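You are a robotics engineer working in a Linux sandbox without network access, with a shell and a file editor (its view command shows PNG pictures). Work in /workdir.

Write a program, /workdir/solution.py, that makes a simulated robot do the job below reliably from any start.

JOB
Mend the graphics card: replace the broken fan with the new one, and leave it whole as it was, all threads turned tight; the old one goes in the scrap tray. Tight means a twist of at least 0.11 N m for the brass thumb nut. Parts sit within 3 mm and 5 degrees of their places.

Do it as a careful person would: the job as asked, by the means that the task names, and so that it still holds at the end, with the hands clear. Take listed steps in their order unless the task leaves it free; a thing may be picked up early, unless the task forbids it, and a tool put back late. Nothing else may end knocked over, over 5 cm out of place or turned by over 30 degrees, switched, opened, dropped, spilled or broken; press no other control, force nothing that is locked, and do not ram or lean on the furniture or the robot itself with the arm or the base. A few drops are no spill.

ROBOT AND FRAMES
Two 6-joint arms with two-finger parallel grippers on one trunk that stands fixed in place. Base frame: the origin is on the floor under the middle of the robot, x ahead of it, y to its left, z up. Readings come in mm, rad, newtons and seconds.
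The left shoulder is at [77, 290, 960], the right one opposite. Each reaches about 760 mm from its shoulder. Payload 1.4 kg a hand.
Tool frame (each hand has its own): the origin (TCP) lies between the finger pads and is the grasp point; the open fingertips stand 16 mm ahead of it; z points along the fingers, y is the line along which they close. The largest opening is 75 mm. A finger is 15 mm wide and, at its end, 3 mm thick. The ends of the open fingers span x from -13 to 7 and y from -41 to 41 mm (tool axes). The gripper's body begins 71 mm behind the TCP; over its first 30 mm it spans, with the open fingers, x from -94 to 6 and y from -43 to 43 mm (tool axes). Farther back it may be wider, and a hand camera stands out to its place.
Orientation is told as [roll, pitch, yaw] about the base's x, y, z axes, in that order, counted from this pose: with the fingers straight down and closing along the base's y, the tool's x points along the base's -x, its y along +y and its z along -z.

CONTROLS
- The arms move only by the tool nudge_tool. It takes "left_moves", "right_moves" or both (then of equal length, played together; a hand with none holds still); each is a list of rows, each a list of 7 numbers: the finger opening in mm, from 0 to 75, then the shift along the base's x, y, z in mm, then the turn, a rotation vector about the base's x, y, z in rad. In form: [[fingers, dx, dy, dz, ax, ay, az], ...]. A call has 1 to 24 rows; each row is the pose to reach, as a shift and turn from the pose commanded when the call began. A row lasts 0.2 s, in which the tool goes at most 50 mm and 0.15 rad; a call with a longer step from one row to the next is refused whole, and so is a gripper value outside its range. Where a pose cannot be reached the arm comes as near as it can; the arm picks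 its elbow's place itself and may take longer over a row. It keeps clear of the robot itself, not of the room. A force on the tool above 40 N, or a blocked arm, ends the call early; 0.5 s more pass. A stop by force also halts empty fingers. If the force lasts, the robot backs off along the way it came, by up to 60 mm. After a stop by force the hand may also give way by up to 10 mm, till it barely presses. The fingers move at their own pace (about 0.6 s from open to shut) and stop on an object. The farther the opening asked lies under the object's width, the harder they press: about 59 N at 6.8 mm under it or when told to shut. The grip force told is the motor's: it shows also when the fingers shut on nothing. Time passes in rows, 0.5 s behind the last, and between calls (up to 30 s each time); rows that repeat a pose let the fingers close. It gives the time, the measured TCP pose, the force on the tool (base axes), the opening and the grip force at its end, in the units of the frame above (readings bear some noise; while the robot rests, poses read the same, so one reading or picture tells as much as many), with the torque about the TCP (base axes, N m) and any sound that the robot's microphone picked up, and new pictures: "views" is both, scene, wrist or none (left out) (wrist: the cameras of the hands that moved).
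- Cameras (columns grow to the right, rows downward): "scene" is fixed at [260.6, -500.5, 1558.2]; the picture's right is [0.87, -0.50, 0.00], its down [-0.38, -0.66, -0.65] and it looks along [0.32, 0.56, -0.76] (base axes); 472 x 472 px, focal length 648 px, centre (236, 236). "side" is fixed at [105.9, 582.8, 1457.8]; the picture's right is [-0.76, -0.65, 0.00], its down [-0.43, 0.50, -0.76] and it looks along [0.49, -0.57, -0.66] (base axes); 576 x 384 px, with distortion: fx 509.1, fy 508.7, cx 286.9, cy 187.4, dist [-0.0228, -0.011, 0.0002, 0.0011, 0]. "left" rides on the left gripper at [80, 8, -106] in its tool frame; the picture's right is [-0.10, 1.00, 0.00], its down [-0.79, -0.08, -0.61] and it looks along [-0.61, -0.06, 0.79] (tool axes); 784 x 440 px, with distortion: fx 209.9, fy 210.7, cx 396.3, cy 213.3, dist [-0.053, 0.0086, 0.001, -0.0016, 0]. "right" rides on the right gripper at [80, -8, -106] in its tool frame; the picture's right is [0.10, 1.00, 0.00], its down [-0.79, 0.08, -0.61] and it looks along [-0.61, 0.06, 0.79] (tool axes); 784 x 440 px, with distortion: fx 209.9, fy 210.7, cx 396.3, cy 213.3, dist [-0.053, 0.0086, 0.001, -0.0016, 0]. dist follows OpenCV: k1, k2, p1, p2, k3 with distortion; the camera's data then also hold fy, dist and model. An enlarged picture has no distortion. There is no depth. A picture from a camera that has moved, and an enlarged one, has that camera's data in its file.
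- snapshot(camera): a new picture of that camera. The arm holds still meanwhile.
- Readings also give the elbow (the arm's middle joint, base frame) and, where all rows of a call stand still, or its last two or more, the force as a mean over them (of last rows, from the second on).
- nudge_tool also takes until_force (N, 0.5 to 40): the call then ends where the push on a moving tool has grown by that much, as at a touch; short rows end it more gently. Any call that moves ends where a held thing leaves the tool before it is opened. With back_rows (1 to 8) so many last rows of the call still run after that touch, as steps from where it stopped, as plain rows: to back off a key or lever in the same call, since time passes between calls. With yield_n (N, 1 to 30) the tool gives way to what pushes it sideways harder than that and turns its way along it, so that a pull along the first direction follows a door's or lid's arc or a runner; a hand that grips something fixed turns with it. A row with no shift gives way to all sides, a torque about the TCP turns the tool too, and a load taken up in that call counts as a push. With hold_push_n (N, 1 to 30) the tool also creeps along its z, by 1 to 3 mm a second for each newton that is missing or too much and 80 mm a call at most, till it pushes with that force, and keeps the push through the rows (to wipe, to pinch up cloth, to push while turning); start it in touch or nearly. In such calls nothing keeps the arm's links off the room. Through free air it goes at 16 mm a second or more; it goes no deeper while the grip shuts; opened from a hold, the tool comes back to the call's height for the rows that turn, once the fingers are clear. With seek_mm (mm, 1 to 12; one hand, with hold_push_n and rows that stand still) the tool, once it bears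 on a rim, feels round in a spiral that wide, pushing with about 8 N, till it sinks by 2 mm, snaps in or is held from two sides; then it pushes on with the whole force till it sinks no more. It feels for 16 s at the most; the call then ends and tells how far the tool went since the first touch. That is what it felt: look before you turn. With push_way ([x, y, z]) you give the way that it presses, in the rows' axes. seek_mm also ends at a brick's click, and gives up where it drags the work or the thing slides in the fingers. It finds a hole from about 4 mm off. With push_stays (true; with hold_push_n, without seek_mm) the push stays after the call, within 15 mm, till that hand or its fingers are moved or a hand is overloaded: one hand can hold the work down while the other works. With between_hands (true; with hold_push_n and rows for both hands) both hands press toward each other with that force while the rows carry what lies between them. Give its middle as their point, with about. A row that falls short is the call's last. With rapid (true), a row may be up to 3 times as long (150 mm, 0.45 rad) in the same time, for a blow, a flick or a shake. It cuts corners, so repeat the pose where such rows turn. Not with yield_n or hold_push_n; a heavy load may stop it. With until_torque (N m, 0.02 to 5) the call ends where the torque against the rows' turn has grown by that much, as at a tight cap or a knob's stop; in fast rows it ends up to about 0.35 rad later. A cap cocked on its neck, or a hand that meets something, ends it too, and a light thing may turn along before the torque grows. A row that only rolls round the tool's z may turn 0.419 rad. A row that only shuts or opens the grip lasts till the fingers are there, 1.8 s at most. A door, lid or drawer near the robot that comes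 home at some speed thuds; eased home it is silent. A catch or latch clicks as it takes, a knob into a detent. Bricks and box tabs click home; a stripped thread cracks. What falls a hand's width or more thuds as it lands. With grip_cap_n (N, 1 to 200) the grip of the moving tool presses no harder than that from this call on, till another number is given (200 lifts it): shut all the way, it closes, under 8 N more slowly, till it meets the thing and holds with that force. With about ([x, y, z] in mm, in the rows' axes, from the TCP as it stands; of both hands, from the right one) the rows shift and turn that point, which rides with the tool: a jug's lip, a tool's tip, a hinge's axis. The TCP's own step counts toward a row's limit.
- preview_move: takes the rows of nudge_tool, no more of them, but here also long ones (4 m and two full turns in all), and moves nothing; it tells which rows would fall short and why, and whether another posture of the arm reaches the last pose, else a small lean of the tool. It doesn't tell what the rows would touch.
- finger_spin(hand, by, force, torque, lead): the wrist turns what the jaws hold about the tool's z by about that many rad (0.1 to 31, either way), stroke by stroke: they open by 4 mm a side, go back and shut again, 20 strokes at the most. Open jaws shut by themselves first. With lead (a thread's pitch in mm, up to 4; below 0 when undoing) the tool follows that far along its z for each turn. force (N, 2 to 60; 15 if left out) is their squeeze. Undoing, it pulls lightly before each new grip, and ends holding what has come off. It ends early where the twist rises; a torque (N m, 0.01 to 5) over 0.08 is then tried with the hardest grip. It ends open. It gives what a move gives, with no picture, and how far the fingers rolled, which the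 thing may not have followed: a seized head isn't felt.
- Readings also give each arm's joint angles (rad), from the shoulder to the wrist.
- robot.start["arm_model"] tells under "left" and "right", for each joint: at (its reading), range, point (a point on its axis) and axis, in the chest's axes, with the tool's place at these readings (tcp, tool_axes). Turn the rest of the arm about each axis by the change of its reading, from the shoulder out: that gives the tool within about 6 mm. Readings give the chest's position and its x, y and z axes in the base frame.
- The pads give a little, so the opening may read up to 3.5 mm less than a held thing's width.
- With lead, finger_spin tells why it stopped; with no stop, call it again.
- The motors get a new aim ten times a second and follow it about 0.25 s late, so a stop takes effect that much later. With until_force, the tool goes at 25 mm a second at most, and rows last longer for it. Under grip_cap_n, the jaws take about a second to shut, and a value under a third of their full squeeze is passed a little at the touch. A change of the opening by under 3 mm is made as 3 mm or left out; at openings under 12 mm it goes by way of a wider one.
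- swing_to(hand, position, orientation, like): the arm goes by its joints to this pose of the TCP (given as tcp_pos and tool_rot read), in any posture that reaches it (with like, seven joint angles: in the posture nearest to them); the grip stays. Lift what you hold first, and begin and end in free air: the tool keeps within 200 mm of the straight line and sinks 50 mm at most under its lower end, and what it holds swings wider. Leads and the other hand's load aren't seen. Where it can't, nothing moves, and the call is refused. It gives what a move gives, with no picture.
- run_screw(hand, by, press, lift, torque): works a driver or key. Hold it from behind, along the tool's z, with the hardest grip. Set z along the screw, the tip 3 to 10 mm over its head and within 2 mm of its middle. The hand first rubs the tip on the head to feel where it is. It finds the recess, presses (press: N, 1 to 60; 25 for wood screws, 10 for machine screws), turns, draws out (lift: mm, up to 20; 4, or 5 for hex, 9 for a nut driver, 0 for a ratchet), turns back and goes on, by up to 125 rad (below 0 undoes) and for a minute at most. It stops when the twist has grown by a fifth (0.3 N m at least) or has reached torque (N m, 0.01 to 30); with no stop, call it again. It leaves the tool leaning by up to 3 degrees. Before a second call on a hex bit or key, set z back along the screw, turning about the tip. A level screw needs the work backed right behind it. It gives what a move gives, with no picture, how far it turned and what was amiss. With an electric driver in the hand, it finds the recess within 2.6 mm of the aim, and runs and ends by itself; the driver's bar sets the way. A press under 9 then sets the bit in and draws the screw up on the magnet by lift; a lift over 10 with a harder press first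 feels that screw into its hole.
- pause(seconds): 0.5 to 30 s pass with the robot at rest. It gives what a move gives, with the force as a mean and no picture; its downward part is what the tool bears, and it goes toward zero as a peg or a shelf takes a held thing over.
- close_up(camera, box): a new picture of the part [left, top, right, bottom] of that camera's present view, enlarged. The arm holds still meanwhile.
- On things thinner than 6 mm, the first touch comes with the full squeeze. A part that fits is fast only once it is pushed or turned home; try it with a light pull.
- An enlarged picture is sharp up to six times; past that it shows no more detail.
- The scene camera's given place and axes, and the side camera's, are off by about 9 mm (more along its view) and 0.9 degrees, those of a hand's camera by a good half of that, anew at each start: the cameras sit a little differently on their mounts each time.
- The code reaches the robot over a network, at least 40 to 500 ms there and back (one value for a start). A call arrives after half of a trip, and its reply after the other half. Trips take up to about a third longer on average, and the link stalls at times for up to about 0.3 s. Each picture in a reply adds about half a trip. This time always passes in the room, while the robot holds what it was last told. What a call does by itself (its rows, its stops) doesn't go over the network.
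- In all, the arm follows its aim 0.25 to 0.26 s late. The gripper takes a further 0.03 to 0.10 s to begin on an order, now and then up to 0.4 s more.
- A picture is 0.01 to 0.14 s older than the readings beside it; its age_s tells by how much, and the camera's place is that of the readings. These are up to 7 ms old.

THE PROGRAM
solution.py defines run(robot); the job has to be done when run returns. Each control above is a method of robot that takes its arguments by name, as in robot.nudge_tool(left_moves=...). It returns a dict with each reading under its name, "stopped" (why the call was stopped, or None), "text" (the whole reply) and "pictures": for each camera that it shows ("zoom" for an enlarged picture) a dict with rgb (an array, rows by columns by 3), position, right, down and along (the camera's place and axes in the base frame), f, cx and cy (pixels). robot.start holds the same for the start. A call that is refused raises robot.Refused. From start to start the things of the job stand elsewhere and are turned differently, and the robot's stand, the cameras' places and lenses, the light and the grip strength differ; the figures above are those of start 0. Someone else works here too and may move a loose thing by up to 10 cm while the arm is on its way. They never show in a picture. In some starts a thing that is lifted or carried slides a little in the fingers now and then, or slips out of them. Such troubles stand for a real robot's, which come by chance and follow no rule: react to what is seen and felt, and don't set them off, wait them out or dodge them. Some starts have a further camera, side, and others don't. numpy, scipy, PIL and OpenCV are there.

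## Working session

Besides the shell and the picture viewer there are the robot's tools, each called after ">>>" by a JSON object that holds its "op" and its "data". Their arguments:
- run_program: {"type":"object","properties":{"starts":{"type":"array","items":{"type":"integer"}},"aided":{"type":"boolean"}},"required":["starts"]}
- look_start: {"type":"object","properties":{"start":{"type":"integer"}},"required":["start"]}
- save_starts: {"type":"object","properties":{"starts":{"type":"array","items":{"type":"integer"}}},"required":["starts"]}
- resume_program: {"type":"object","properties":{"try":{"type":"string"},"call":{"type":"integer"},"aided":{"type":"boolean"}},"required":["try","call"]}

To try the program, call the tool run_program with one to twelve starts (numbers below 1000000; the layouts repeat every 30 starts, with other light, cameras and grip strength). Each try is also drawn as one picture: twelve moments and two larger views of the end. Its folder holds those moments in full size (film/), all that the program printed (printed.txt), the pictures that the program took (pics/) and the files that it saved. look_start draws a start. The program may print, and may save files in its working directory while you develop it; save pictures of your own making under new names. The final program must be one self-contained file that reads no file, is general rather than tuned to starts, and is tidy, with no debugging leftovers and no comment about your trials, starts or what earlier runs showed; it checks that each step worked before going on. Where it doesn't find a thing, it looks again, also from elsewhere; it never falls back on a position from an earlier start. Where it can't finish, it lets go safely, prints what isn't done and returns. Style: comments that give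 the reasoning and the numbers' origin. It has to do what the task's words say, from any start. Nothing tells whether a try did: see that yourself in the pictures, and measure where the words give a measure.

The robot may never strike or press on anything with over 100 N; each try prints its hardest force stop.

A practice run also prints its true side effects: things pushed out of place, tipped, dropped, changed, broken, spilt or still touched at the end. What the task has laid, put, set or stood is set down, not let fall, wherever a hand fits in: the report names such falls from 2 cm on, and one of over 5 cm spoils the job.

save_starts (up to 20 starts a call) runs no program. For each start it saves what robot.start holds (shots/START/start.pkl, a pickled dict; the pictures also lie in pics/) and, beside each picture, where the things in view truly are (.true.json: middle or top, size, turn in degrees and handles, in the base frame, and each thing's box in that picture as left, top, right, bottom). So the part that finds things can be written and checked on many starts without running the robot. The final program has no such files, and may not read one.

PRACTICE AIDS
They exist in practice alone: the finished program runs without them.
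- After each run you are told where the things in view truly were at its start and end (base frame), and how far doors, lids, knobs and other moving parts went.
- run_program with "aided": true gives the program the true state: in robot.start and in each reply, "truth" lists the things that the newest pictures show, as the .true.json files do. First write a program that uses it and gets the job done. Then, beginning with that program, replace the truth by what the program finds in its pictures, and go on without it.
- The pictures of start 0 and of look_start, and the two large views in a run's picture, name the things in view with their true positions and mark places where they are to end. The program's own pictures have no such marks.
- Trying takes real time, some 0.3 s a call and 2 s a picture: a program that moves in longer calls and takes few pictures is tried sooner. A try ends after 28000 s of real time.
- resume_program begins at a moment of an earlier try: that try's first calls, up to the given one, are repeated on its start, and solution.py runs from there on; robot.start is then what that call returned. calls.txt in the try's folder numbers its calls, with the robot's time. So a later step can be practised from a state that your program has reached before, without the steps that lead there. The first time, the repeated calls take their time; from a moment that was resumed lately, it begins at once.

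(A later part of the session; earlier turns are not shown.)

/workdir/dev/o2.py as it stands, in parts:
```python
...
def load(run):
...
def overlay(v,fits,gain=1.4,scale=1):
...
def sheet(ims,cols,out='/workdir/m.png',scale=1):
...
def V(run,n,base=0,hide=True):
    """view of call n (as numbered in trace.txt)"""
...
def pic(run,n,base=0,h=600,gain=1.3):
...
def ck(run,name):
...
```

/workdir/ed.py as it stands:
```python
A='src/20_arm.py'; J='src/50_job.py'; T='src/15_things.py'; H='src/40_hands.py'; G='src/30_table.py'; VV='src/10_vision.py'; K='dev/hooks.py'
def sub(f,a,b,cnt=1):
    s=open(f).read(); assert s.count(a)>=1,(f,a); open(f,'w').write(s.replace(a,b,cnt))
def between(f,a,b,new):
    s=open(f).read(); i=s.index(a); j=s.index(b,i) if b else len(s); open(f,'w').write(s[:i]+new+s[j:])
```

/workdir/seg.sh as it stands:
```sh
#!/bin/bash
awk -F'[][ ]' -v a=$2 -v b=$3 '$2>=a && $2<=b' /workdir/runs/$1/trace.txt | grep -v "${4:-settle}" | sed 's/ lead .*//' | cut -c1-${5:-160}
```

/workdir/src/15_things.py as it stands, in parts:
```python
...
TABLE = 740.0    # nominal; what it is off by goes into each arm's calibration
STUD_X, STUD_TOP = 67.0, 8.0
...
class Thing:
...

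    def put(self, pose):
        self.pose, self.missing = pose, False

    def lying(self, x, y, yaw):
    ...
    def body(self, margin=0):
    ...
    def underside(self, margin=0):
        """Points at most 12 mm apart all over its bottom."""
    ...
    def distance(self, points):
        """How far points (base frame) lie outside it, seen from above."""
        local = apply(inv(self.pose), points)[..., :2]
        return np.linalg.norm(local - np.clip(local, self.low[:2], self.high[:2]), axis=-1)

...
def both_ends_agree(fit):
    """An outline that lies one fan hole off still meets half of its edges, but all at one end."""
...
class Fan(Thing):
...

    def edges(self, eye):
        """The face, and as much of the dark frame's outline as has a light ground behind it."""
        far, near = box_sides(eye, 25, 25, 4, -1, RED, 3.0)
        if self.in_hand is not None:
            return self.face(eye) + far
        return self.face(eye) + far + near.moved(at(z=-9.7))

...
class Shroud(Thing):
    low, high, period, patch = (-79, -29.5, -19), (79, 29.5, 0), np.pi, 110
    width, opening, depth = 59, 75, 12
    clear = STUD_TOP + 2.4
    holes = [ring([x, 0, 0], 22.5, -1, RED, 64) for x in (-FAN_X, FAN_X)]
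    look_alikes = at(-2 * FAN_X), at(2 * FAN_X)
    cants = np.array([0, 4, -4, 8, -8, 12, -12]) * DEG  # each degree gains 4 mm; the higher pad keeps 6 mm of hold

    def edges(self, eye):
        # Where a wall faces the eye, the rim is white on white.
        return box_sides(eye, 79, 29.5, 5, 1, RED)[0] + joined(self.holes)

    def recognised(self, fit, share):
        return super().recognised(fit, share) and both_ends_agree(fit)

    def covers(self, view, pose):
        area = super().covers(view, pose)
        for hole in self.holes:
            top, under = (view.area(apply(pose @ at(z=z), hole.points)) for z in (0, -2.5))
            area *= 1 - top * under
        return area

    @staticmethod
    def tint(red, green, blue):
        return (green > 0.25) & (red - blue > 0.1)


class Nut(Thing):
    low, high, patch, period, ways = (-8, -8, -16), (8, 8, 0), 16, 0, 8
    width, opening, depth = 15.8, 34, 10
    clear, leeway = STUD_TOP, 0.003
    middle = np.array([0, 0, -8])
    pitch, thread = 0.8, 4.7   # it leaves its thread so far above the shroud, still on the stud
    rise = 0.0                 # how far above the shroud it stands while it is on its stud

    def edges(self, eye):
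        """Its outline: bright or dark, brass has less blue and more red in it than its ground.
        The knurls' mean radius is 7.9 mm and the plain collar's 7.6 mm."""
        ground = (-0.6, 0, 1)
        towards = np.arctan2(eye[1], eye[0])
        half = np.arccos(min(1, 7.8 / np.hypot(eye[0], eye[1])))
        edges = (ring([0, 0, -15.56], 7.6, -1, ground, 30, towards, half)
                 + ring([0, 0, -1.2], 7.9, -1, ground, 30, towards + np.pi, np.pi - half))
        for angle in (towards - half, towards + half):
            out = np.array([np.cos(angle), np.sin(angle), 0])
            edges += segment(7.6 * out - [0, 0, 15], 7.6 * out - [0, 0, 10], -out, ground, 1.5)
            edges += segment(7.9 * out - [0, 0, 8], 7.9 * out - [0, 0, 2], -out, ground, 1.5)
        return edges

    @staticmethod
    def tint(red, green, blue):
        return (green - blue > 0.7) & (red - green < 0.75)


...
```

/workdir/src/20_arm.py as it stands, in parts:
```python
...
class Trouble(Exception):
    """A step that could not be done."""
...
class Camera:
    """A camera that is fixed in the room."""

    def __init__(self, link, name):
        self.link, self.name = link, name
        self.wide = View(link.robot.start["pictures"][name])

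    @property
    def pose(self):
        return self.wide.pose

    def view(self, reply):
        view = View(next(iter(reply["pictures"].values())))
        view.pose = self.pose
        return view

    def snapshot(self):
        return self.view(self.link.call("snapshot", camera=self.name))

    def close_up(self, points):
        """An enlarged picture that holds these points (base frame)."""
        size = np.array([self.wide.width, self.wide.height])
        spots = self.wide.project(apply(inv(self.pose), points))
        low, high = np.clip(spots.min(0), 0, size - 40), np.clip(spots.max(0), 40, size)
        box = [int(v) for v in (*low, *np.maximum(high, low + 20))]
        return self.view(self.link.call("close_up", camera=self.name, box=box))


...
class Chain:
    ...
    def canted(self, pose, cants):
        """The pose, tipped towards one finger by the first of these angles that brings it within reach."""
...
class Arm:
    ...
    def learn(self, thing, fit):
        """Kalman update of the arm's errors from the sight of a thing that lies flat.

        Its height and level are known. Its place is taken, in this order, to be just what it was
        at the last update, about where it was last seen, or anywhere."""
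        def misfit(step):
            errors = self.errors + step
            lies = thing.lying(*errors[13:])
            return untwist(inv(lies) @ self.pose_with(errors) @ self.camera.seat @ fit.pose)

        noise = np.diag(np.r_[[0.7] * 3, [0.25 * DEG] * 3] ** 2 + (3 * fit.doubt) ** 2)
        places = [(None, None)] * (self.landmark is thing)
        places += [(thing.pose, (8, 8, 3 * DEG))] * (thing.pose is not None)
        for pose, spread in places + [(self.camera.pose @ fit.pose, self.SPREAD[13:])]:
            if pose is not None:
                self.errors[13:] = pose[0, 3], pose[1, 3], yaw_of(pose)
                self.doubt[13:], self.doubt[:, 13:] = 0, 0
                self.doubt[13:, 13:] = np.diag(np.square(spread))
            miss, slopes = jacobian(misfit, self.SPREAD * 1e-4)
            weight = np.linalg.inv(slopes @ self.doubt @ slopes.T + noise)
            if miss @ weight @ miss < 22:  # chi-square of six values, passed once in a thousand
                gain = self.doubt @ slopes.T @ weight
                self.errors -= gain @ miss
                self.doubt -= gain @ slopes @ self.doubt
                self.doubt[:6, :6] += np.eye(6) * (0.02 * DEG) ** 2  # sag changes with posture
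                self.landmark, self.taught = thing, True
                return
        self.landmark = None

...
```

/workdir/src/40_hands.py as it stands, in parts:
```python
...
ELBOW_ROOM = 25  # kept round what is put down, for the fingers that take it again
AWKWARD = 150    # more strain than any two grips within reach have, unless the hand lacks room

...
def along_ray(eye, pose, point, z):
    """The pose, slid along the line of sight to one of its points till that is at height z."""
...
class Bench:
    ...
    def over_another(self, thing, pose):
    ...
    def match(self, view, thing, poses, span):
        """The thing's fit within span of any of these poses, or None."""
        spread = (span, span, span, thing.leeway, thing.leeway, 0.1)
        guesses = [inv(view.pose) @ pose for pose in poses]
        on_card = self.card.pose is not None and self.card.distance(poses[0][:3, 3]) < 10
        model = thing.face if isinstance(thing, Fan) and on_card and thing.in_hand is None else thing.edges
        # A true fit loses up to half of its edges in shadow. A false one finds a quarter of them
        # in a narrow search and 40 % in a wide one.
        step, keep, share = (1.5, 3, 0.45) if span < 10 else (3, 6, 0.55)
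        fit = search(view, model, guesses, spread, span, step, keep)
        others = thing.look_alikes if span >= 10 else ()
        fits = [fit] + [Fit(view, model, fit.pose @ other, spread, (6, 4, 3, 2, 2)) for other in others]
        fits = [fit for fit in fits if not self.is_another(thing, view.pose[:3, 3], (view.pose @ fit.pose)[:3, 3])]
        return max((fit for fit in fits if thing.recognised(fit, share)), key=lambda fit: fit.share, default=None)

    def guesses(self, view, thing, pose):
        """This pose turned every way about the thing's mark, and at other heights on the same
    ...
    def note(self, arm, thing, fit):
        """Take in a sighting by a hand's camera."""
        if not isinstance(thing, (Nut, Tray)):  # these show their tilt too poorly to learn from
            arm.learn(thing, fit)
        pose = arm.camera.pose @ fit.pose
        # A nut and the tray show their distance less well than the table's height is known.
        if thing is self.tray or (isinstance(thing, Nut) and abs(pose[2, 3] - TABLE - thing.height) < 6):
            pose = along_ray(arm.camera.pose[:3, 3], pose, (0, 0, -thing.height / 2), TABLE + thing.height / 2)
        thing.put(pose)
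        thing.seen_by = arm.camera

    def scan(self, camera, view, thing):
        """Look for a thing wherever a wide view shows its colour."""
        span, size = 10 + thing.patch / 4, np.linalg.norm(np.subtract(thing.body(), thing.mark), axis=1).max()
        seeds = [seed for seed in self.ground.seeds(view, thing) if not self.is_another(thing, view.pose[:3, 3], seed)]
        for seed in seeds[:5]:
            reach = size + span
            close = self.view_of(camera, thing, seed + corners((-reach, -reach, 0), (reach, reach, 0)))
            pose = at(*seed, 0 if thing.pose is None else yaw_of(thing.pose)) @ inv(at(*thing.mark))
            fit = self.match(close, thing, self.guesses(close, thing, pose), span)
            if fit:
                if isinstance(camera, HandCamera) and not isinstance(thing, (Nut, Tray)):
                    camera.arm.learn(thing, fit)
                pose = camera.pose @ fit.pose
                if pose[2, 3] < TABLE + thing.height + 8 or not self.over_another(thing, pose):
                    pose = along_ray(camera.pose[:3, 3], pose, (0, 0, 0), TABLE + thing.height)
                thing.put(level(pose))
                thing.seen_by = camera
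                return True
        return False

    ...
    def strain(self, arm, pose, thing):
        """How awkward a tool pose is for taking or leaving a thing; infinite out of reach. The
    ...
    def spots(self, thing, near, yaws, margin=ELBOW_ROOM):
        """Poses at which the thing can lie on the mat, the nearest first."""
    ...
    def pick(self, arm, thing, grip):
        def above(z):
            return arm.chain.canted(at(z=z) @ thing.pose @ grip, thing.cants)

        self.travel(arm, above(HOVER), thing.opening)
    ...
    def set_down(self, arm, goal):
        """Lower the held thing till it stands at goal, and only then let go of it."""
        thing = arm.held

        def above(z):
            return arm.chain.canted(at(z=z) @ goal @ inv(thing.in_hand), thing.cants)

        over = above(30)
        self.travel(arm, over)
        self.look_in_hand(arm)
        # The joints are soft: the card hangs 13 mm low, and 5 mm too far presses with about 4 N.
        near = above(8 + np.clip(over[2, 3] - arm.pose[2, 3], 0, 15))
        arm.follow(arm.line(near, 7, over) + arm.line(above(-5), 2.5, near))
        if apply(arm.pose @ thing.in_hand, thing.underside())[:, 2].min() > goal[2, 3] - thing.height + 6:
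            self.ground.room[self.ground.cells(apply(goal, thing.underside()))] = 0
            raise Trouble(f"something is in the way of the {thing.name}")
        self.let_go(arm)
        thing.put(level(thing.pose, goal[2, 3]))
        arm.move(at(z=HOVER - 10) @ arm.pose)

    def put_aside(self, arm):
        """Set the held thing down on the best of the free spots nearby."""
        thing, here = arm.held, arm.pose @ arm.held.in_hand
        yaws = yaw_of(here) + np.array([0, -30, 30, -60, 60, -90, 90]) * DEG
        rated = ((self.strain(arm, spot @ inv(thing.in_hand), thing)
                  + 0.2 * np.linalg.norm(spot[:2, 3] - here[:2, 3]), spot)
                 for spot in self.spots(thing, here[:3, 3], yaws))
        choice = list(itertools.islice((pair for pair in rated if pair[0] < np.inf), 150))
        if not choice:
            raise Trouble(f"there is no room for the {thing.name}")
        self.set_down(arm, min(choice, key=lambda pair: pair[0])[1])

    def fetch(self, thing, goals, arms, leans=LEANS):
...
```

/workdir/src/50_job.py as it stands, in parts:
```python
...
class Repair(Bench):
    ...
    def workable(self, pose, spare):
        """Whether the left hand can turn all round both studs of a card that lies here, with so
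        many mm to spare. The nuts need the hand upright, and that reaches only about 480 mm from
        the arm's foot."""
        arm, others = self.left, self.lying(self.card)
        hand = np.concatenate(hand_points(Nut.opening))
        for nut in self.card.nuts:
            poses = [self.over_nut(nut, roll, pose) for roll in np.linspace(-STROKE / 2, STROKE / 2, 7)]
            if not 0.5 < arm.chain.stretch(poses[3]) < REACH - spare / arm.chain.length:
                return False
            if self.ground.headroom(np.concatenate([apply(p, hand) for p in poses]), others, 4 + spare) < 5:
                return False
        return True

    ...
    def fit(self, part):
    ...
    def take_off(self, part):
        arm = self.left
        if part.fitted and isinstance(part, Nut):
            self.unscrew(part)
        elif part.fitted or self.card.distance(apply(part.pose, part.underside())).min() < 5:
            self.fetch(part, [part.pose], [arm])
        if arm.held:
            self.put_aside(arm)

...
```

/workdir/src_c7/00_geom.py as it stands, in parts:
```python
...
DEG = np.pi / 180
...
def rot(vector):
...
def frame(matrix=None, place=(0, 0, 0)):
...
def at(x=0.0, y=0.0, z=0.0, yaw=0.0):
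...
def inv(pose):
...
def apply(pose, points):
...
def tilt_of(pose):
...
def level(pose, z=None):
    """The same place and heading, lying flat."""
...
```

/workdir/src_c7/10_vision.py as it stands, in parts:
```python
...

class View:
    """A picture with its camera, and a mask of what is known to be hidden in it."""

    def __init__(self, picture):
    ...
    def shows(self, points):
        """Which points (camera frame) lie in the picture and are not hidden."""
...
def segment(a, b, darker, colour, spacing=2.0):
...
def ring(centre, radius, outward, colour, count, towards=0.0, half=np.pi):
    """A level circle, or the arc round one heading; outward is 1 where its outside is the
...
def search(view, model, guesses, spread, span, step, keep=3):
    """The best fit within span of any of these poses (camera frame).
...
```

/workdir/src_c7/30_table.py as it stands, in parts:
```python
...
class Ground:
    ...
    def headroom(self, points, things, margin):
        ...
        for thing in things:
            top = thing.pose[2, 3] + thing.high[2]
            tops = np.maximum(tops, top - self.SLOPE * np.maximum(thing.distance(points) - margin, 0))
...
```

```bash
cd /workdir; ./seg.sh 027_start83 20 60 "settle\|travelled\|fit \|turned\|rise" 175 | head -24; echo ...; ./seg.sh 027_start83 195 300 "settle\|travelled\|fit \|turned\|rise" 175 | head -80
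```

```text
[21 30.2] CHECKPOINT bring the card within reach
[21 30.2]   pick left card lean 32 roll -1.34 stretch 0.954 strain 51
[24 38.2]    saw card [534.5  77.9 771.9 -98.9   0.4] learnt truth@24 [539, 72, 763, -100, 0]
[26 40.5]    saw card [533.3  78.3 771.9 -99.    0.3] learnt truth@26 [539, 72, 763, -100, 0]
[29 44.3]    saw card [534.2  79.2 772.1 -98.8   0.2] learnt truth@29 [539, 72, 763, -100, 0]
[32 50.2]   picked [525.3  84.2 779.4 -98.8   2.5] F [-2.1, 1.2, -7.8] T [-0.01, -0.1, -0.01] gap 58.4
[32 50.2]   set_down left card [445.  115.  772.  -99.1   0. ]
[33 53.8]    reply stopped in row 14 (left hand): the held thing left the tool; the commanded pose is now the measured one ['stopped in row 14 (left hand): the held thing left
[34 54.7] TROUBLE the left arm stopped: stopped in row 14 (left hand): the held thing left the tool; the commanded pose is now the measured one
[34 54.7]   let_go [443.6 114.2 802.1 -99.2   0.1] F [0.3, -0.5, 0.7] T [0.02, 0.0, 0.01] gap 0.0
[38 59.4]   scan left card True [ 453.5  113.4  772.  -100.7    0. ] truth@38 [462, 109, 763, -102, 0]
[40 65.3]    saw card [ 452.8  115.1  771.  -100.6    0.5] learnt truth@40 [462, 109, 763, -102, 0]
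[42 69.5]    saw card [ 453.2  116.2  771.3 -100.9    0.2] learnt truth@42 [462, 109, 763, -102, 0]
[45 77.1]    saw card [ 452.6  114.4  770.7 -101.     0.6] learnt truth@45 [462, 109, 763, -102, 0]
[45 77.1] CHECKPOINT take off the thumb nut at the card's end
[48 87.1]    saw card [ 451.8  115.5  771.9 -101.     0.3] learnt truth@48 [462, 109, 763, -102, 0]
...
[197 441.4]   picked [ 455.2  110.4  794.3 -102.3    1.1] F [0.4, 0.0, -3.1] T [-0.03, -0.06, -0.05] gap 58.4
[197 441.4]   set_down left shroud [ 385.   250.   759.  -102.3    0. ]
[198 444.1]    reply stopped in row 4 (left hand): the held thing left the tool; the commanded pose is now the measured one ['stopped in row 4 (left hand): the held thing left
[199 445.0] TROUBLE the left arm stopped: stopped in row 4 (left hand): the held thing left the tool; the commanded pose is now the measured one
[199 445.0]   let_go [ 456.5  109.5  827.  -102.3    0.5] F [0.9, 0.2, -0.6] T [0.0, 0.0, 0.01] gap 0.0
[203 449.7]   scan left shroud True [ 434.8  114.1  759.  -102.1    0. ] truth@203 [446, 108, 765, -103, 27]
[203 449.7]   pick left shroud lean 0 roll -1.32 stretch 0.802 strain 7
[205 453.7]    saw shroud [ 434.7  113.   760.8 -102.2    1.5] learnt truth@205 [446, 108, 765, -103, 27]
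[207 455.8]    saw shroud [ 435.2  113.1  761.2 -102.2    0.4] learnt truth@207 [446, 108, 765, -103, 27]
[210 459.2]    saw shroud [ 437.   114.1  767.6 -101.8    5.6]  truth@210 [446, 108, 765, -103, 27]
[210 459.2] TROUBLE the shroud has moved
[211 462.6]   pick left shroud lean 0 roll -1.32 stretch 0.764 strain 13
[213 465.8]    saw shroud [ 436.4  114.5  771.9 -101.8    6.4]  truth@213 [446, 108, 765, -103, 27]
[215 468.0]    saw shroud [ 435.2  112.5  771.2 -102.1   10.1]  truth@215 [446, 108, 765, -103, 27]
[219 472.2]    saw shroud [ 434.1  113.   772.8 -102.1   18.1]  truth@219 [446, 108, 765, -103, 27]
[219 472.2] TROUBLE the shroud has moved
[220 475.6]   pick left shroud lean 0 roll -1.32 stretch 0.669 strain 25
[222 478.9]    saw shroud [ 431.8  113.5  772.6 -102.1   27.4]  truth@222 [446, 108, 765, -103, 27]
[224 481.8]    saw shroud [ 431.1  114.   773.3 -101.9   27.1]  truth@224 [446, 108, 765, -103, 27]
[226 484.1]    saw shroud [ 431.3  113.6  773.4 -102.    27.2]  truth@226 [446, 108, 765, -103, 27]
[230 491.0]   picked [ 430.2  114.4  794.5 -102.    26.8] F [-0.2, -0.5, -3.6] T [-0.01, -0.08, -0.01] gap 58.4
[230 491.0]   set_down left shroud [ 385.  250.  759. -102.    0.]
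[231 495.1]    reply stopped in row 11 (left hand): the held thing left the tool; the commanded pose is now the measured one ['stopped in row 11 (left hand): the held thing le
[232 496.0] TROUBLE the left arm stopped: stopped in row 11 (left hand): the held thing left the tool; the commanded pose is now the measured one
[232 496.0]   let_go [ 387.8  245.9  807.3 -102.     0.8] F [-0.4, 0.4, 0.0] T [0.07, -0.04, -0.01] gap 0.0
[236 500.9]   scan left shroud True [ 412.   195.9  759.  -100.3    0. ] truth@236 [421, 191, 765, -101, 37]
[236 500.9]   pick left shroud lean 0 roll -1.46 stretch 0.693 strain 193
[238 508.7]    saw shroud [410.2 196.3 761.3 -99.9   5.4] learnt truth@238 [421, 191, 765, -101, 37]
[240 511.1]    saw shroud [ 410.6  195.8  764.2 -100.1    5.4]  truth@240 [421, 191, 765, -101, 37]
[242 513.4]    saw shroud [ 411.   195.4  765.1 -100.3   10.8]  truth@242 [421, 191, 765, -101, 37]
[249 520.7] TROUBLE the fingers shut to 60.1 mm, which is not the shroud
[250 524.0]   pick left shroud lean 0 roll -1.46 stretch 0.606 strain 150
[252 531.8]    saw shroud [ 413.8  195.2  767.7 -100.1    9.5]  truth@252 [425, 191, 765, -101, 37]
[254 534.0]    saw shroud [413.3 196.4 767.3 -99.9  11.8]  truth@254 [425, 191, 765, -101, 37]
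[259 539.0]    saw shroud [ 412.1  195.5  768.2 -100.    15.6]  truth@259 [425, 191, 765, -101, 37]
[263 543.8] TROUBLE the fingers shut to 60.7 mm, which is not the shroud
[264 547.0]   pick left shroud lean 0 roll -1.46 stretch 0.572 strain 129
[266 555.9]    saw shroud [ 413.8  195.   769.9 -100.3   13.4]  truth@266 [426, 190, 765, -101, 37]
[268 558.0]    saw shroud [ 413.3  196.1  770.2 -100.1   19.1]  truth@268 [426, 190, 765, -101, 37]
[273 563.1]    saw shroud [ 411.8  195.7  770.1 -100.    23. ]  truth@273 [426, 190, 765, -101, 37]
[282 572.1] TROUBLE the fingers shut to 60.4 mm, which is not the shroud
[283 575.4]   pick left shroud lean 0 roll -1.46 stretch 0.514 strain 109
[285 582.9]    saw shroud [ 414.   195.3  772.5 -100.7   20.8]  truth@285 [428, 190, 765, -101, 37]
[287 585.0]    saw shroud [ 413.6  196.4  772.4 -100.6   25.7]  truth@287 [428, 190, 765, -101, 37]
[292 590.0]    saw shroud [ 410.8  196.   772.1 -100.6   36.3]  truth@292 [428, 190, 765, -101, 37]
[292 590.0] TROUBLE the shroud has moved
```

View /workdir/runs/027_start83/film.png

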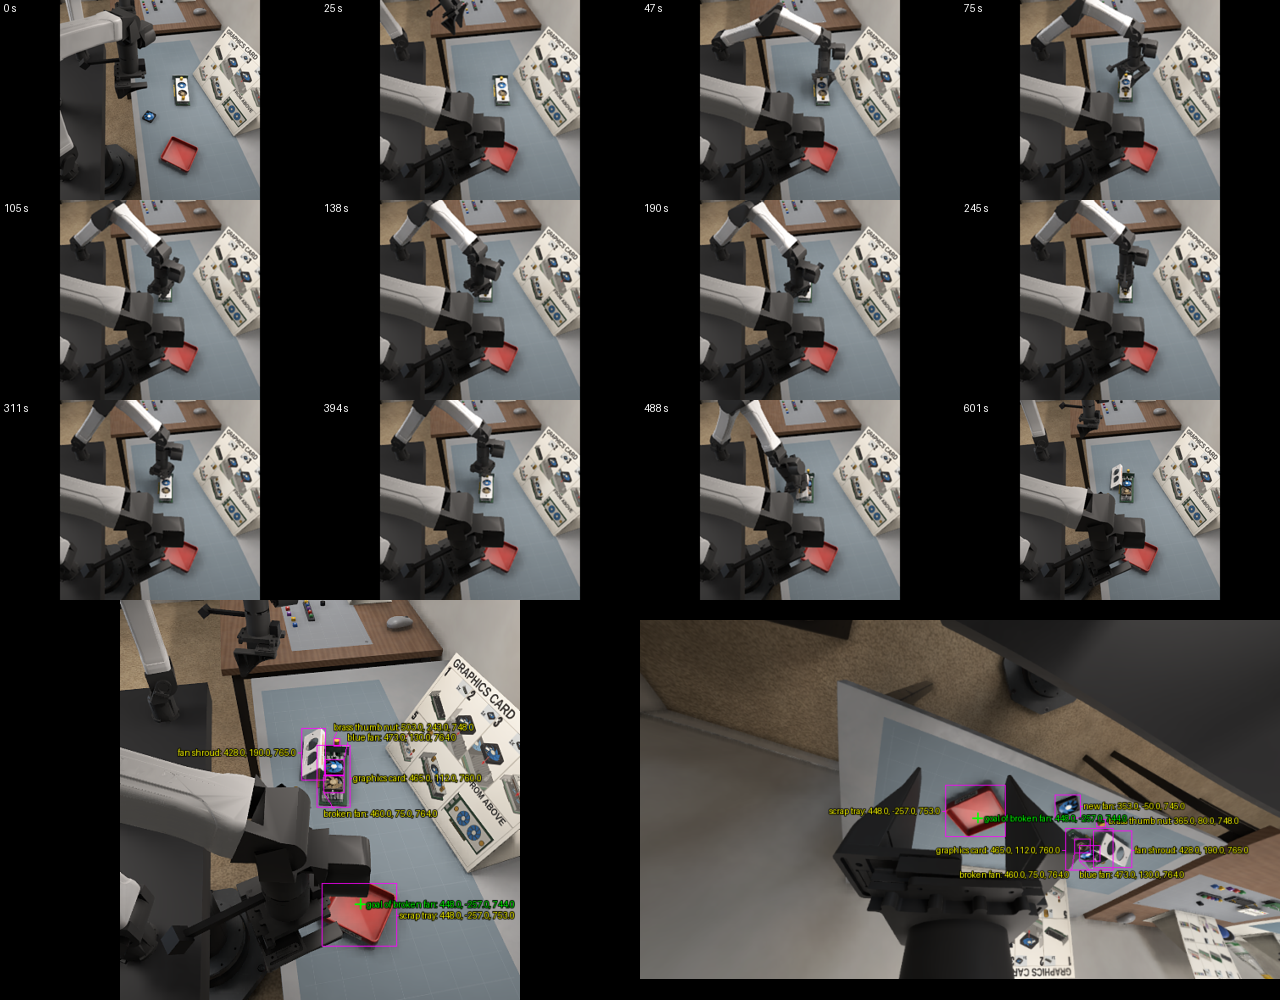

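```bash
cd /workdir && cat > t.py <<'E'
exec(open('dev/o2.py').read())
for r in ('020_start5','021_start7','024_start75','024_start77','027_start83'):
    L=load(r)
    for i,(n,k,o) in enumerate(L):
        if o.get('stopped') and 'left the tool' in o['stopped']:
            p=L[i-1][2] if 'left_tcp_pos' in L[i-1][2] else L[i-2][2]
            m=np.array(k['left_moves']); row=int(o['stopped'].split('row ')[1].split()[0])
            d=np.diff(np.r_[np.zeros((1,7)),m],axis=0)[:row]
            print(r,i+1,'row',row,'of',len(m),'from',p.get('left_tcp_pos'),'grip',p.get('left_grip_force'),'to',o['left_tcp_pos'],'steps',np.linalg.norm(d[-4:,1:4],axis=1).round(),[ (x,o[x]) for x in o if 'sound' in x or 'hear' in x or 'mic' in x])
for r in sorted(glob.glob('runs/02[67]*')):
    L=load(r[5:]); print(r[-2:],max(o.get('left_grip_force',0) for n,k,o in L),end=' | ')
E
python3 t.py; echo; grep "span 4.5" runs/027_start83/trace.txt | cut -c1-110; n=$(grep -m1 "bears on" runs/027_start89/trace.txt | tr -d '[' | cut -d' ' -f1); ./seg.sh 027_start89 $((n-14)) $((n+40)) "fit \|travelled" 170 | head -50
```

```text
020_start5 36 row 14 of 19 from [536.4, 141.6, 779.4] grip 54.3 to [494.2, 317.5, 809.5] steps [23. 23. 23. 23.] []
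021_start7 191 row 11 of 11 from [453.8, 122.2, 779.5] grip 57.8 to [449.5, 123.5, 803.5] steps [3. 3. 0. 0.] []
024_start75 93 row 6 of 16 from [382.2, 222.8, 786.3] grip 54.0 to [386.5, 219.3, 833.9] steps [15.  0.  0. 12.] []
024_start77 133 row 9 of 15 from [406.0, 467.0, 786.8] grip 56.4 to [416.2, 455.9, 805.6] steps [8. 4. 4. 4.] []
027_start83 33 row 14 of 16 from [536.4, 93.5, 785.5] grip 53.2 to [456.9, 126.0, 808.7] steps [11. 11. 11. 28.] []
027_start83 198 row 4 of 19 from [463.8, 97.7, 797.3] grip 53.1 to [464.5, 96.5, 830.3] steps [12. 13.  0.  0.] []
027_start83 231 row 11 of 15 from [436.6, 101.4, 802.3] grip 53.2 to [400.2, 236.3, 811.6] steps [24. 21. 27. 25.] []
61 60.8 | 64 56.9 | 66 51.9 | 71 52.0 | 73 50.8 | 74 50.9 | 75 55.7 | 76 53.6 | 77 58.1 | 78 55.9 | 79 58.6 | 80 0.2 | 66 51.9 | 80 57.8 | 81 51.7 | 82 51.8 | 83 53.5 | 84 55.7 | 85 59.0 | 86 52.7 | 87 56.7 | 88 59.8 | 89 53.7 | 94 56.7 | 
[115 252.3]      fit e card's end span 4.5 n 45/48 0.94  [ 0.6  0.7  1.8  0.  -0.  -0.1] 0.0s
[180 413.2]      fit  the bracket span 4.5 n 36/40 0.90  [ 0.1 -0.6  1.6  0.1  0.   0. ] 0.0s
[449 971.8]    rise pred 0.0 stud [486.8 139.9] yaw [4.1 0.3] cd [-4.   2.4] truth@449 [315, 173, 748, 59, 0] [492, 139, 780, 8, 0]
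[450 973.4]    turned [-0.15 10.  ] rise 0.0 roll 1.85 F [-8.2, 0.6, 4.4] T [0.06, 0.14, 0.13] gap 14.6
[451 975.0]    turned [-0.15 10.  ] rise 0.0 roll 1.71 F [-8.4, 0.2, 4.6] T [0.08, 0.06, 0.16] gap 14.6
[452 976.7]    turned [-0.15 10.  ] rise 0.0 roll 1.58 F [-7.7, 1.3, 4.4] T [0.1, 0.07, 0.19] gap 14.6
[453 978.4]    turned [-0.15 10.  ] rise 0.0 roll 1.43 F [-8.6, 2.9, 4.0] T [-0.01, -0.11, 0.2] gap 14.3
[454 980.0]    turned [-0.15 10.  ] rise 0.0 roll 1.3 F [-8.5, 2.3, 5.3] T [0.09, 0.12, 0.27] gap 14.3
[455 981.7]    turned [-0.15 10.  ] rise 0.0 roll 1.18 F [-9.4, 2.8, 3.8] T [0.06, 0.04, 0.3] gap 14.3
[456 985.1] CHECKPOINT screw on the thumb nut by the bracket
[456 985.1]   pick left thumb nut by the bracket lean 0 roll 0.02 stretch 0.595 strain 137
[458 990.6]    saw thumb nut by the bracket [307.7 174.1 756.  -70.7   0.1]  truth@458 [315, 173, 748, 59, 0] [492, 139, 780, -27, 0]
[460 993.2]    saw thumb nut by the bracket [307.7 175.5 756.  -70.8   0.1]  truth@460 [315, 173, 748, 59, 0] [492, 139, 780, -27, 0]
[460 993.2]    settle 0 [ 0.2  1.4  2.   0.1  0.2 -0.1]
[462 996.0]    saw thumb nut by the bracket [307.8 175.7 756.  -70.9   0.1]  truth@462 [315, 173, 748, 59, 0] [492, 139, 780, -27, 0]
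[463 997.7] TROUBLE the left hand bears on something
[464 1001.1]   pick left thumb nut by the bracket lean 0 roll 0.01 stretch 0.59 strain 130
[466 1005.0]    saw thumb nut by the bracket [307.8 174.6 756.  -70.9   0.1]  truth@466 [315, 173, 748, 59, 0] [492, 139, 780, -27, 0]
[468 1007.7]    saw thumb nut by the bracket [307.2 173.9 756.  -67.6   0.2]  truth@468 [315, 173, 748, 59, 0] [492, 139, 780, -27, 0]
[469 1009.3]    settle 1 [-0.8  0.6  0.5  0.1 -0.1  1.2]
[471 1011.6]    saw thumb nut by the bracket [308.1 175.4 756.  -67.7   0.2]  truth@471 [315, 173, 748, 59, 0] [492, 139, 780, -27, 0]
[473 1014.2] TROUBLE the left hand bears on something
[474 1017.7]   pick left thumb nut by the bracket lean 0 roll 0.07 stretch 0.591 strain 131
[476 1021.5]    saw thumb nut by the bracket [307.5 174.1 756.  -64.2   0.2]  truth@476 [315, 173, 748, 59, 0] [492, 139, 780, -27, 0]
[478 1024.2]    saw thumb nut by the bracket [307.7 175.3 756.  -64.2   0.3]  truth@478 [315, 173, 748, 59, 0] [492, 139, 780, -27, 0]
[478 1024.2]    settle 0 [ 1.5  1.   1.6 -0.2 -0.2 -0.5]
[480 1027.0]    saw thumb nut by the bracket [307.7 175.3 756.  -64.2   0.3]  truth@480 [315, 173, 748, 59, 0] [492, 139, 780, -27, 0]
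[481 1028.6] TROUBLE the left hand bears on something
[482 1032.1]   pick left thumb nut by the bracket lean 0 roll -0.65 stretch 0.576 strain 132
[484 1037.0]    saw thumb nut by the bracket [307.7 173.9 756.  -67.5   0.3]  truth@484 [315, 173, 748, 59, 0] [492, 139, 780, -27, 0]
[486 1039.6]    saw thumb nut by the bracket [307.4 174.  756.  -67.7   0.2]  truth@486 [315, 173, 748, 59, 0] [492, 139, 780, -27, 0]
[486 1039.6]    settle 0 [ 0.6  1.7  1.5  0.2 -0.4  0.2]
[488 1042.4]    saw thumb nut by the bracket [308.7 174.8 756.  -71.3   0.2]  truth@488 [315, 173, 748, 59, 0] [492, 139, 780, -27, 0]
[498 1053.6]    settle 10 [ 1.  -0.8 -0.9 -0.5 -0.4 -0.5]
[500 1058.3]   picked [307.7 175.5 779.  -71.3   0.3] F [-0.6, -0.2, -4.3] T [0.02, -0.02, -0.02] gap 14.3
[502 1062.6]    on card  the bracket [  -3.9   17.6   17.7   -0.1   -1.1 -135.4] truth@502 [355, 147, 800, -1, 0] [492, 138, 780, -27, 0]
[503 1064.2]    settle 0 [ 1.3  0.1  2.9 -0.1 -0.4  0.1]
```

```bash
cd /workdir && grep "rise pred" runs/027_start89/trace.txt | awk 'NR%3==0' | cut -c1-140; grep "set_down" runs/027_start89/trace.txt | cut -c1-100; cat > t.py <<'E'
exec(open('dev/o2.py').read())
r='027_start89'
sheet([pic(r,n,h=330) for n in (458,462)]+[pic('027_start83',n,h=330) for n in (203,205,236,238)],3)
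E
python3 t.py
```

```text
[81 159.6]    rise pred 1.02 stud [472.2 143.2] yaw [17.9  0.5] cd [-0.3 -3.7] truth@81 [349, 98, 780, 17, 0] [477, 138, 781, 112, 0]
[102 212.1]    rise pred 2.54 stud [472.6 144.5] yaw [18.5  0.5] cd [-0.6 -3.8] truth@102 [350, 99, 780, 18, 0] [477, 140, 783, 78, 0]
[122 263.8]    rise pred 4.07 stud [473.2 146.3] yaw [19.   0.4] cd [-1. -4.] truth@122 [351, 100, 780, 18, 0] [478, 142, 784, 45, 0]
[153 338.1]    rise pred 0.51 stud [347.  106.6] yaw [18.9  0.6] cd [-0.8 -0.5] truth@153 [351, 102, 781, -114, 0] [438, 214, 748, 53, 0]
[168 382.4]    rise pred 2.03 stud [346.1 106.9] yaw [18.8  0.8] cd [-0.2 -0.7] truth@168 [350, 103, 782, -147, 0] [438, 214, 748, 53, 0]
[183 426.9]    rise pred 3.57 stud [347.7 105.5] yaw [19.3  0.9] cd [-1.2  0.3] truth@183 [351, 101, 784, -179, 0] [438, 214, 748, 53, 0]
[372 790.9]    rise pred 4.46 stud [472.6 143.7] yaw [19.2  0.1] cd [ 0.8 -0.3] truth@372 [315, 172, 748, 58, 0] [478, 143, 785, -97, 0]
[394 844.8]    rise pred 2.93 stud [478.5 139.9] yaw [12.8  0.2] cd [-3.3  2.4] truth@394 [315, 172, 748, 58, 0] [484, 139, 783, -64, 0]
[414 897.2]    rise pred 1.41 stud [483.  140.6] yaw [8.6 0.2] cd [-4.   1.9] truth@414 [315, 172, 748, 58, 0] [488, 140, 782, -31, 0]
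[449 971.8]    rise pred 0.0 stud [486.8 139.9] yaw [4.1 0.3] cd [-4.   2.4] truth@449 [315, 173, 748, 59, 0] [492, 139, 780, 8, 0]
[551 1148.8]    rise pred 3.65 stud [354.5 130. ] yaw [3.6 0.4] cd [-0.1 -0.7] truth@551 [361, 130, 784, -112, 0] [494, 138, 780, -27, 0]
[572 1199.8]    rise pred 2.13 stud [356.5 129.4] yaw [3.5 0.6] cd [-1.5 -0.3] truth@572 [362, 129, 782, -78, 0] [495, 138, 780, -27, 0]
[588 1245.3]    rise pred 0.6 stud [357.4 130.4] yaw [4.1 0.6] cd [-2.1 -1. ] truth@588 [363, 130, 781, -42, 0] [497, 140, 780, -26, 0]
[37 62.8]   set_down left card [415.  115.  772.   15.3   0. ]
[136 295.0]   set_down left thumb nut at the card's end [430.  220.  756.  -71.2   0. ]
[199 468.9]   set_down left thumb nut by the bracket [310.  175.  756.  -70.5   0. ]
[212 498.4]   set_down left shroud [400.   10.  759.   19.2   0. ]
[237 549.3]   set_down right broken fan [ 460.8 -120.   754.    30.     0. ]
[270 618.8]   set_down right new fan [310. -95. 750. -30.   0.]
[619 1306.7]   set_down left card [542.3  97.2 772.  -29.7   0. ]
```

View /workdir/m.png

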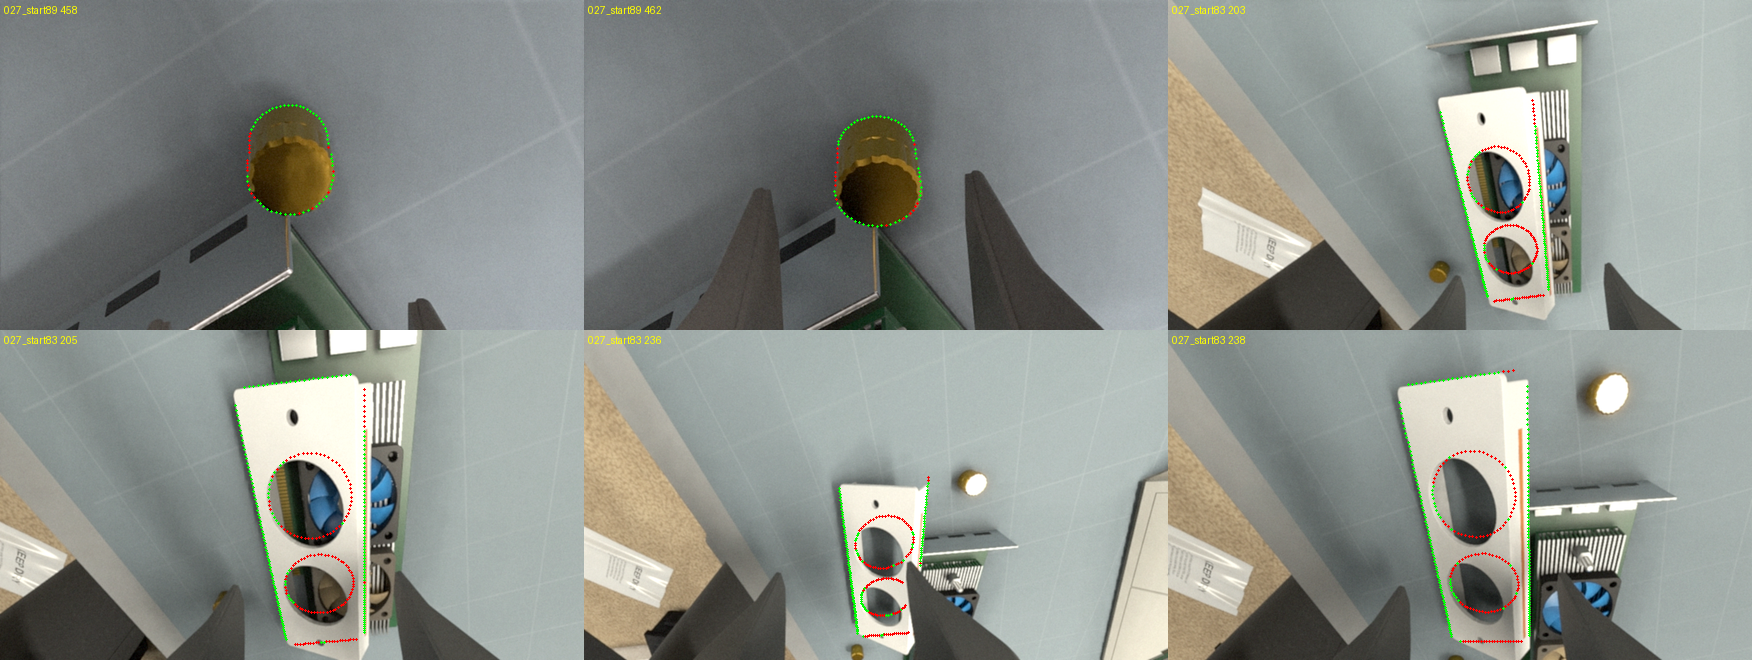

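```bash
cd /workdir && grep "fit shroud" runs/027_start83/trace.txt | cut -c1-70 | head -8; cat > t.py <<'E'
import glob,re,numpy as np,collections
S=collections.defaultdict(list)
for r in sorted(glob.glob('runs/02[567]*')):
    if '83' in r[-2:]: continue
    prev=None
    for l in open(r+'/trace.txt'):
        m=re.search(r'fit (.*) span (\S+) n \S+ (\S+)',l)
        if m: prev=m
        if 'learnt' in l and prev: S[prev[1]].append(float(prev[3]))
for k,v in S.items(): print(k,len(v),np.percentile(v,[0,1,5,25,50]))
E
python3 t.py; grep CHECK runs/027_start82/trace.txt | head -6;  grep CHECK runs/027_start83/trace.txt | tail -2; ls dev
```

```text
[203 449.7]      fit shroud span 37.5 n 165/300 0.55  [40.5 -8.3 -6.3 
[205 453.7]      fit shroud span 7.5 n 186/324 0.57  [ 1.1  0.4  2.3 -
[207 455.8]      fit shroud span 7.5 n 178/324 0.55  [-0.2  0.7  0.8  
[210 459.2]      fit shroud span 7.5 n 165/324 0.51  [-1.4  1.6  6.4  
[213 465.8]      fit shroud span 7.5 n 202/324 0.62  [-0.3 -0.3  4.3  
[215 468.0]      fit shroud span 7.5 n 205/324 0.63  [ 2.2 -0.8 -0.6  
[219 472.2]      fit shroud span 7.5 n 197/324 0.61  [-0.2 -0.9  1.7  
[222 478.9]      fit shroud span 7.5 n 233/250 0.93  [ 0.  -2.3  0.5  
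card 413 [0.74 0.77 0.81 0.87 0.92]
broken fan 19 [0.7   0.709 0.745 0.81  0.82 ]
new fan 123 [0.66   0.7166 0.751  0.84   0.88  ]
shroud 77 [0.51  0.776 0.88  0.93  0.96 ]
[0 []] CHECKPOINT find the card, the new fan and the tray
[21 32.3] CHECKPOINT bring the card within reach
[28 48.3] CHECKPOINT take off the thumb nut at the card's end
[89 213.0] CHECKPOINT take off the thumb nut by the bracket
[165 387.4] CHECKPOINT take off the shroud
[179 414.9] CHECKPOINT put the broken fan in the scrap tray
[118 259.3] CHECKPOINT take off the thumb nut by the bracket
[183 420.2] CHECKPOINT take off the shroud
arm.py
base.py
e1.py
e2.py
e3.py
e4.py
e5.py
e6.py
e7.py
e8.py
e9.py
g1.py
g2.py
g3.py
g4.py
g5.py
h1.py
h2.py
h3.py
h4.py
h5.py
h6.py
h7.py
h8.py
h9.py
hooks.py
kin.py
o2.py
off.py
reach.py
t0.py
t1.py
t2.py
tmp_skills.py
vis.py
```

```bash
cd /workdir && cat > t.py <<'E'
exec(open('ed.py').read())
sub(T,'''    def put(self, pose):
        self.pose, self.missing = pose, False
''','''    @property
    def middle(self):
        return np.array([0, 0, -self.height / 2])

    def tipped(self, vector):
        """A turn about its middle."""
        return at(*self.middle) @ frame(rot(vector)) @ at(*-self.middle)

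    def put(self, pose):
        self.pose, self.missing = pose, False
''')
sub(T,'''        local = apply(inv(self.pose), points)[..., :2]
''','''        local = apply(inv(level(self.pose @ at(*self.middle))), points)[..., :2]
''')
sub(T,'''    middle = np.array([0, 0, -8])
''','')
between(T,'''        edges = (ring([0, 0, -15.56]''','''        return edges

    @staticmethod
    def tint(red, green, blue):
        return (green - blue > 0.7)''','''        near, far = (towards, half), (towards + np.pi, np.pi - half)
        # Its ends are chamfered: seen from the side, their flat faces make the outline.
        aside = abs(eye[2]) < np.hypot(eye[0], eye[1])
        top, bottom = ((0, 7.0), (-16, 7.2)) if aside else ((-1.2, 7.9), (-15.56, 7.6))
        edges = (ring([0, 0, top[0]], top[1], -1, ground, 30, *(far if eye[2] > 0 else near))
                 + ring([0, 0, bottom[0]], bottom[1], -1, ground, 30, *(far if eye[2] < -16 else near)))
        for angle in (towards - half, towards + half):
            out = np.array([np.cos(angle), np.sin(angle), 0])
            edges += segment(7.6 * out - [0, 0, 15], 7.6 * out - [0, 0, 10], -out, ground, 1.5)
            edges += segment(7.9 * out - [0, 0, 8], 7.9 * out - [0, 0, 2], -out, ground, 1.5)
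        edges.darker = self.middle - edges.points
''')
sub(T,'''    clear, leeway = STUD_TOP, 0.003
''','''    clear = STUD_TOP
''')
sub(T,'''    def edges(self, eye):
        """Its outline: bright''','''    @property
    def leeway(self):
        """Standing, it is known to be level far better than its outline shows."""
        return 0.003 if self.pose is None or abs(self.pose[2, 2]) > 0.7 else 0.1

    def edges(self, eye):
        """Its outline: bright''')
sub(G,'top = thing.pose[2, 3] + thing.high[2]','top = apply(thing.pose, thing.body())[:, 2].max()')
sub(H,'''        fits = [fit for fit in fits if not self.is_another''','''        if span >= 10 and isinstance(thing, (Fan, Shroud)) and max(fit.share for fit in fits) < SURE:
            # What has fallen may lean on something else.
            tips = [fit.pose @ thing.tipped(angle * DEG * axis) for axis in np.eye(3)[:2] for angle in (15, -15, 30, -30, 45, -45)]
            fits.append(search(view, model, tips, (12, 12, 12, 0.25, 0.25, 0.25), 12, 2, keep))
        fits = [fit for fit in fits if not self.is_another''')
sub(H,'''AWKWARD = 150 ''','''SURE = 0.7       # 99 in 100 true fits meet this share of their edges; a tipped thing taken as flat meets 0.6
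AWKWARD = 150 ''')
sub(H,'''        if not isinstance(thing, (Nut, Tray)):  # these show their tilt too poorly to learn from
            arm.learn(thing, fit)
        pose = arm.camera.pose @ fit.pose
        # A nut and the tray show their distance less well than the table's height is known.
        if thing is self.tray or (isinstance(thing, Nut) and abs(pose[2, 3] - TABLE - thing.height) < 6):
            pose = along_ray(arm.camera.pose[:3, 3], pose, (0, 0, -thing.height / 2), TABLE + thing.height / 2)
''','''        if not isinstance(thing, (Nut, Tray)):  # these show their tilt too poorly to learn from
            arm.learn(thing, fit)
        pose, resting = arm.camera.pose @ fit.pose, TABLE + thing.height / 2
        # A nut and the tray show their distance less well than the table's height is known.
        if thing is self.tray or (isinstance(thing, Nut) and abs(apply(pose, thing.middle)[2] - resting) < 6):
            pose = along_ray(arm.camera.pose[:3, 3], pose, thing.middle, resting)
''')
sub(A,'''        noise = np.diag(np.r_[[0.7] * 3''','''        if self.taught and fit.share < SURE:
            return
        noise = np.diag(np.r_[[0.7] * 3''')
s=open(H).read(); line=[l for l in s.split('\n') if l.startswith('SURE')][0]; open(H,'w').write(s.replace(line+'\n',''))
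sub(VV,'''class View:''','''SURE = 0.7  # 99 in 100 true fits meet this share of their edges; a tipped thing taken as flat meets 0.6


class View:''')
between(H,'''                pose = camera.pose @ fit.pose
                if pose[2, 3] <''','''                thing.seen_by = camera''','''                pose = camera.pose @ fit.pose
                if tilt_of(pose) < 8 * DEG:  # the camera may be askew by so much
                    if pose[2, 3] < TABLE + thing.height + 8 or not self.over_another(thing, pose):
                        pose = along_ray(camera.pose[:3, 3], pose, (0, 0, 0), TABLE + thing.height)
                    pose = level(pose)
                thing.put(pose)
''')
sub(H,'''        def above(z):
            return arm.chain.canted(at(z=z) @ thing.pose @ grip, thing.cants)
''','''        def above(z):  # in the plane of the pads, which is not upright if the thing lies tipped
            pose = thing.pose @ grip
            return arm.chain.canted(at(*(z * (np.eye(3)[2] - pose[2, 1] * pose[:3, 1]))) @ pose, thing.cants)
''')
sub(H,'''        if apply(arm.pose @ thing.in_hand, thing.underside())[:, 2].min() > goal[2, 3] - thing.height + 6:
''','''        lowest, wanted = (apply(pose, thing.body())[:, 2].min() for pose in (arm.pose @ thing.in_hand, goal))
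        if lowest > wanted + 6:
''')
sub(H,'''        rated = ((self.strain(arm, spot @ inv(thing.in_hand), thing)
                  + 0.2 * np.linalg.norm(spot[:2, 3] - here[:2, 3]), spot)
                 for spot in self.spots(thing, here[:3, 3], yaws))
        choice = list(itertools.islice((pair for pair in rated if pair[0] < np.inf), 150))
        if not choice:
            raise Trouble(f"there is no room for the {thing.name}")
        self.set_down(arm, min(choice, key=lambda pair: pair[0])[1])
''','''        for margin in (2 * ELBOW_ROOM, ELBOW_ROOM):  # turning the nuts can swing the card's far end by 25 mm
            rated = ((self.strain(arm, spot @ inv(thing.in_hand), thing)
                      + 0.2 * np.linalg.norm(spot[:2, 3] - here[:2, 3]), spot)
                     for spot in self.spots(thing, here[:3, 3], yaws, margin))
            choice = list(itertools.islice((pair for pair in rated if pair[0] < np.inf), 150))
            if choice:
                return self.set_down(arm, min(choice, key=lambda pair: pair[0])[1])
        raise Trouble(f"there is no room for the {thing.name}")
''')
sub(J,'''        arm, others = self.left, self.lying(self.card)
''','''        arm = self.left
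        others = [thing for thing in self.lying(self.card) if thing.pose[2, 3] < TABLE + 30]  # not those on the card
''')
E
python3 t.py; cat > t.py <<'E'
exec(open('dev/o2.py').read())
J=ck('027_start83','take off the shroud')
for t in J.things: t.__dict__.setdefault('seen_by',None)
sh=J.card.shroud; sh.fitted=False
r='027_start83'; ims=[]
for n in (203,236,205,238):
    v=V(r,n); f0=v.k['fits'][0]; pose=level(v.pose@f0['pose'],759); sh.put(pose)
    t=time.time(); f=J.match(v,sh,J.guesses(v,sh,pose),33)
    print(n,time.time()-t,f and (f.share,(v.pose@f.pose)[:3,3],tilt_of(v.pose@f.pose)/DEG)); ims.append(overlay(v,[f],1.3,330/v.height))
sheet(ims,2)
E
python3 t.py
```

```text
203 0.6709117889404297 NoneTraceback (most recent call last):
  File "/workdir/t.py", line 9, in <module>
    print(n,time.time()-t,f and (f.share,(v.pose@f.pose)[:3,3],tilt_of(v.pose@f.pose)/DEG)); ims.append(overlay(v,[f],1.3,330/v.height))
                                                                                                        ~~~~~~~^^^^^^^^^^^^^^^^^^^^^^^^
  File "<string>", line 40, in overlay
AttributeError: 'NoneType' object has no attribute 'pose'
```

```bash
cd /workdir && cat > t.py <<'E'
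exec(open('dev/o2.py').read())
J=ck('027_start83','take off the shroud')
for t in J.things: t.__dict__.setdefault('seen_by',None)
sh=J.card.shroud; sh.fitted=False
r='027_start83'; ims=[]
_s=search; FS=[]
def search(*a):
    f=_s(*a); FS.append(f); print('   ',f.count,round(f.share,2),(a[0].pose@f.pose)[:3,3],round(tilt_of(a[0].pose@f.pose)/DEG),both_ends_agree(f)); return f
for n in (203,236,205,238):
    v=V(r,n); f0=v.k['fits'][0]; pose=level(v.pose@f0['pose'],759); sh.put(pose)
    t=time.time(); f=J.match(v,sh,J.guesses(v,sh,pose),33)
    print(n,time.time()-t,f and (f.share,(v.pose@f.pose)[:3,3],tilt_of(v.pose@f.pose)/DEG)); ims.append(overlay(v,FS[-1:],1.3,330/v.height))
sheet(ims,2)
E
python3 t.py
```

```text
    153 0.47 [437.62 131.71 752.02] 7 True
    153 0.47 [437.73 132.92 753.47] 2 True
203 0.6447353363037109 None
    123 0.51 [409.96 194.74 771.07] 8 True
    180 0.8 [404.28 197.36 772.59] 37 True
236 0.5632257461547852 (np.float64(0.7964601769911505), array([404.28, 197.36, 772.59]), np.float64(36.70564021602368))
    192 0.59 [436.2  112.56 771.5 ] 6 True
    234 0.97 [431.34 113.56 773.39] 27 True
205 0.6247823238372803 (np.float64(0.970954356846473), array([431.34, 113.56, 773.39]), np.float64(27.210085358500304))
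    197 0.61 [410.47 196.23 761.84] 6 True
    217 0.89 [403.69 197.13 772.11] 37 True
238 0.654667854309082 (np.float64(0.8930041152263375), array([403.69, 197.13, 772.11]), np.float64(36.94155011998423))
```

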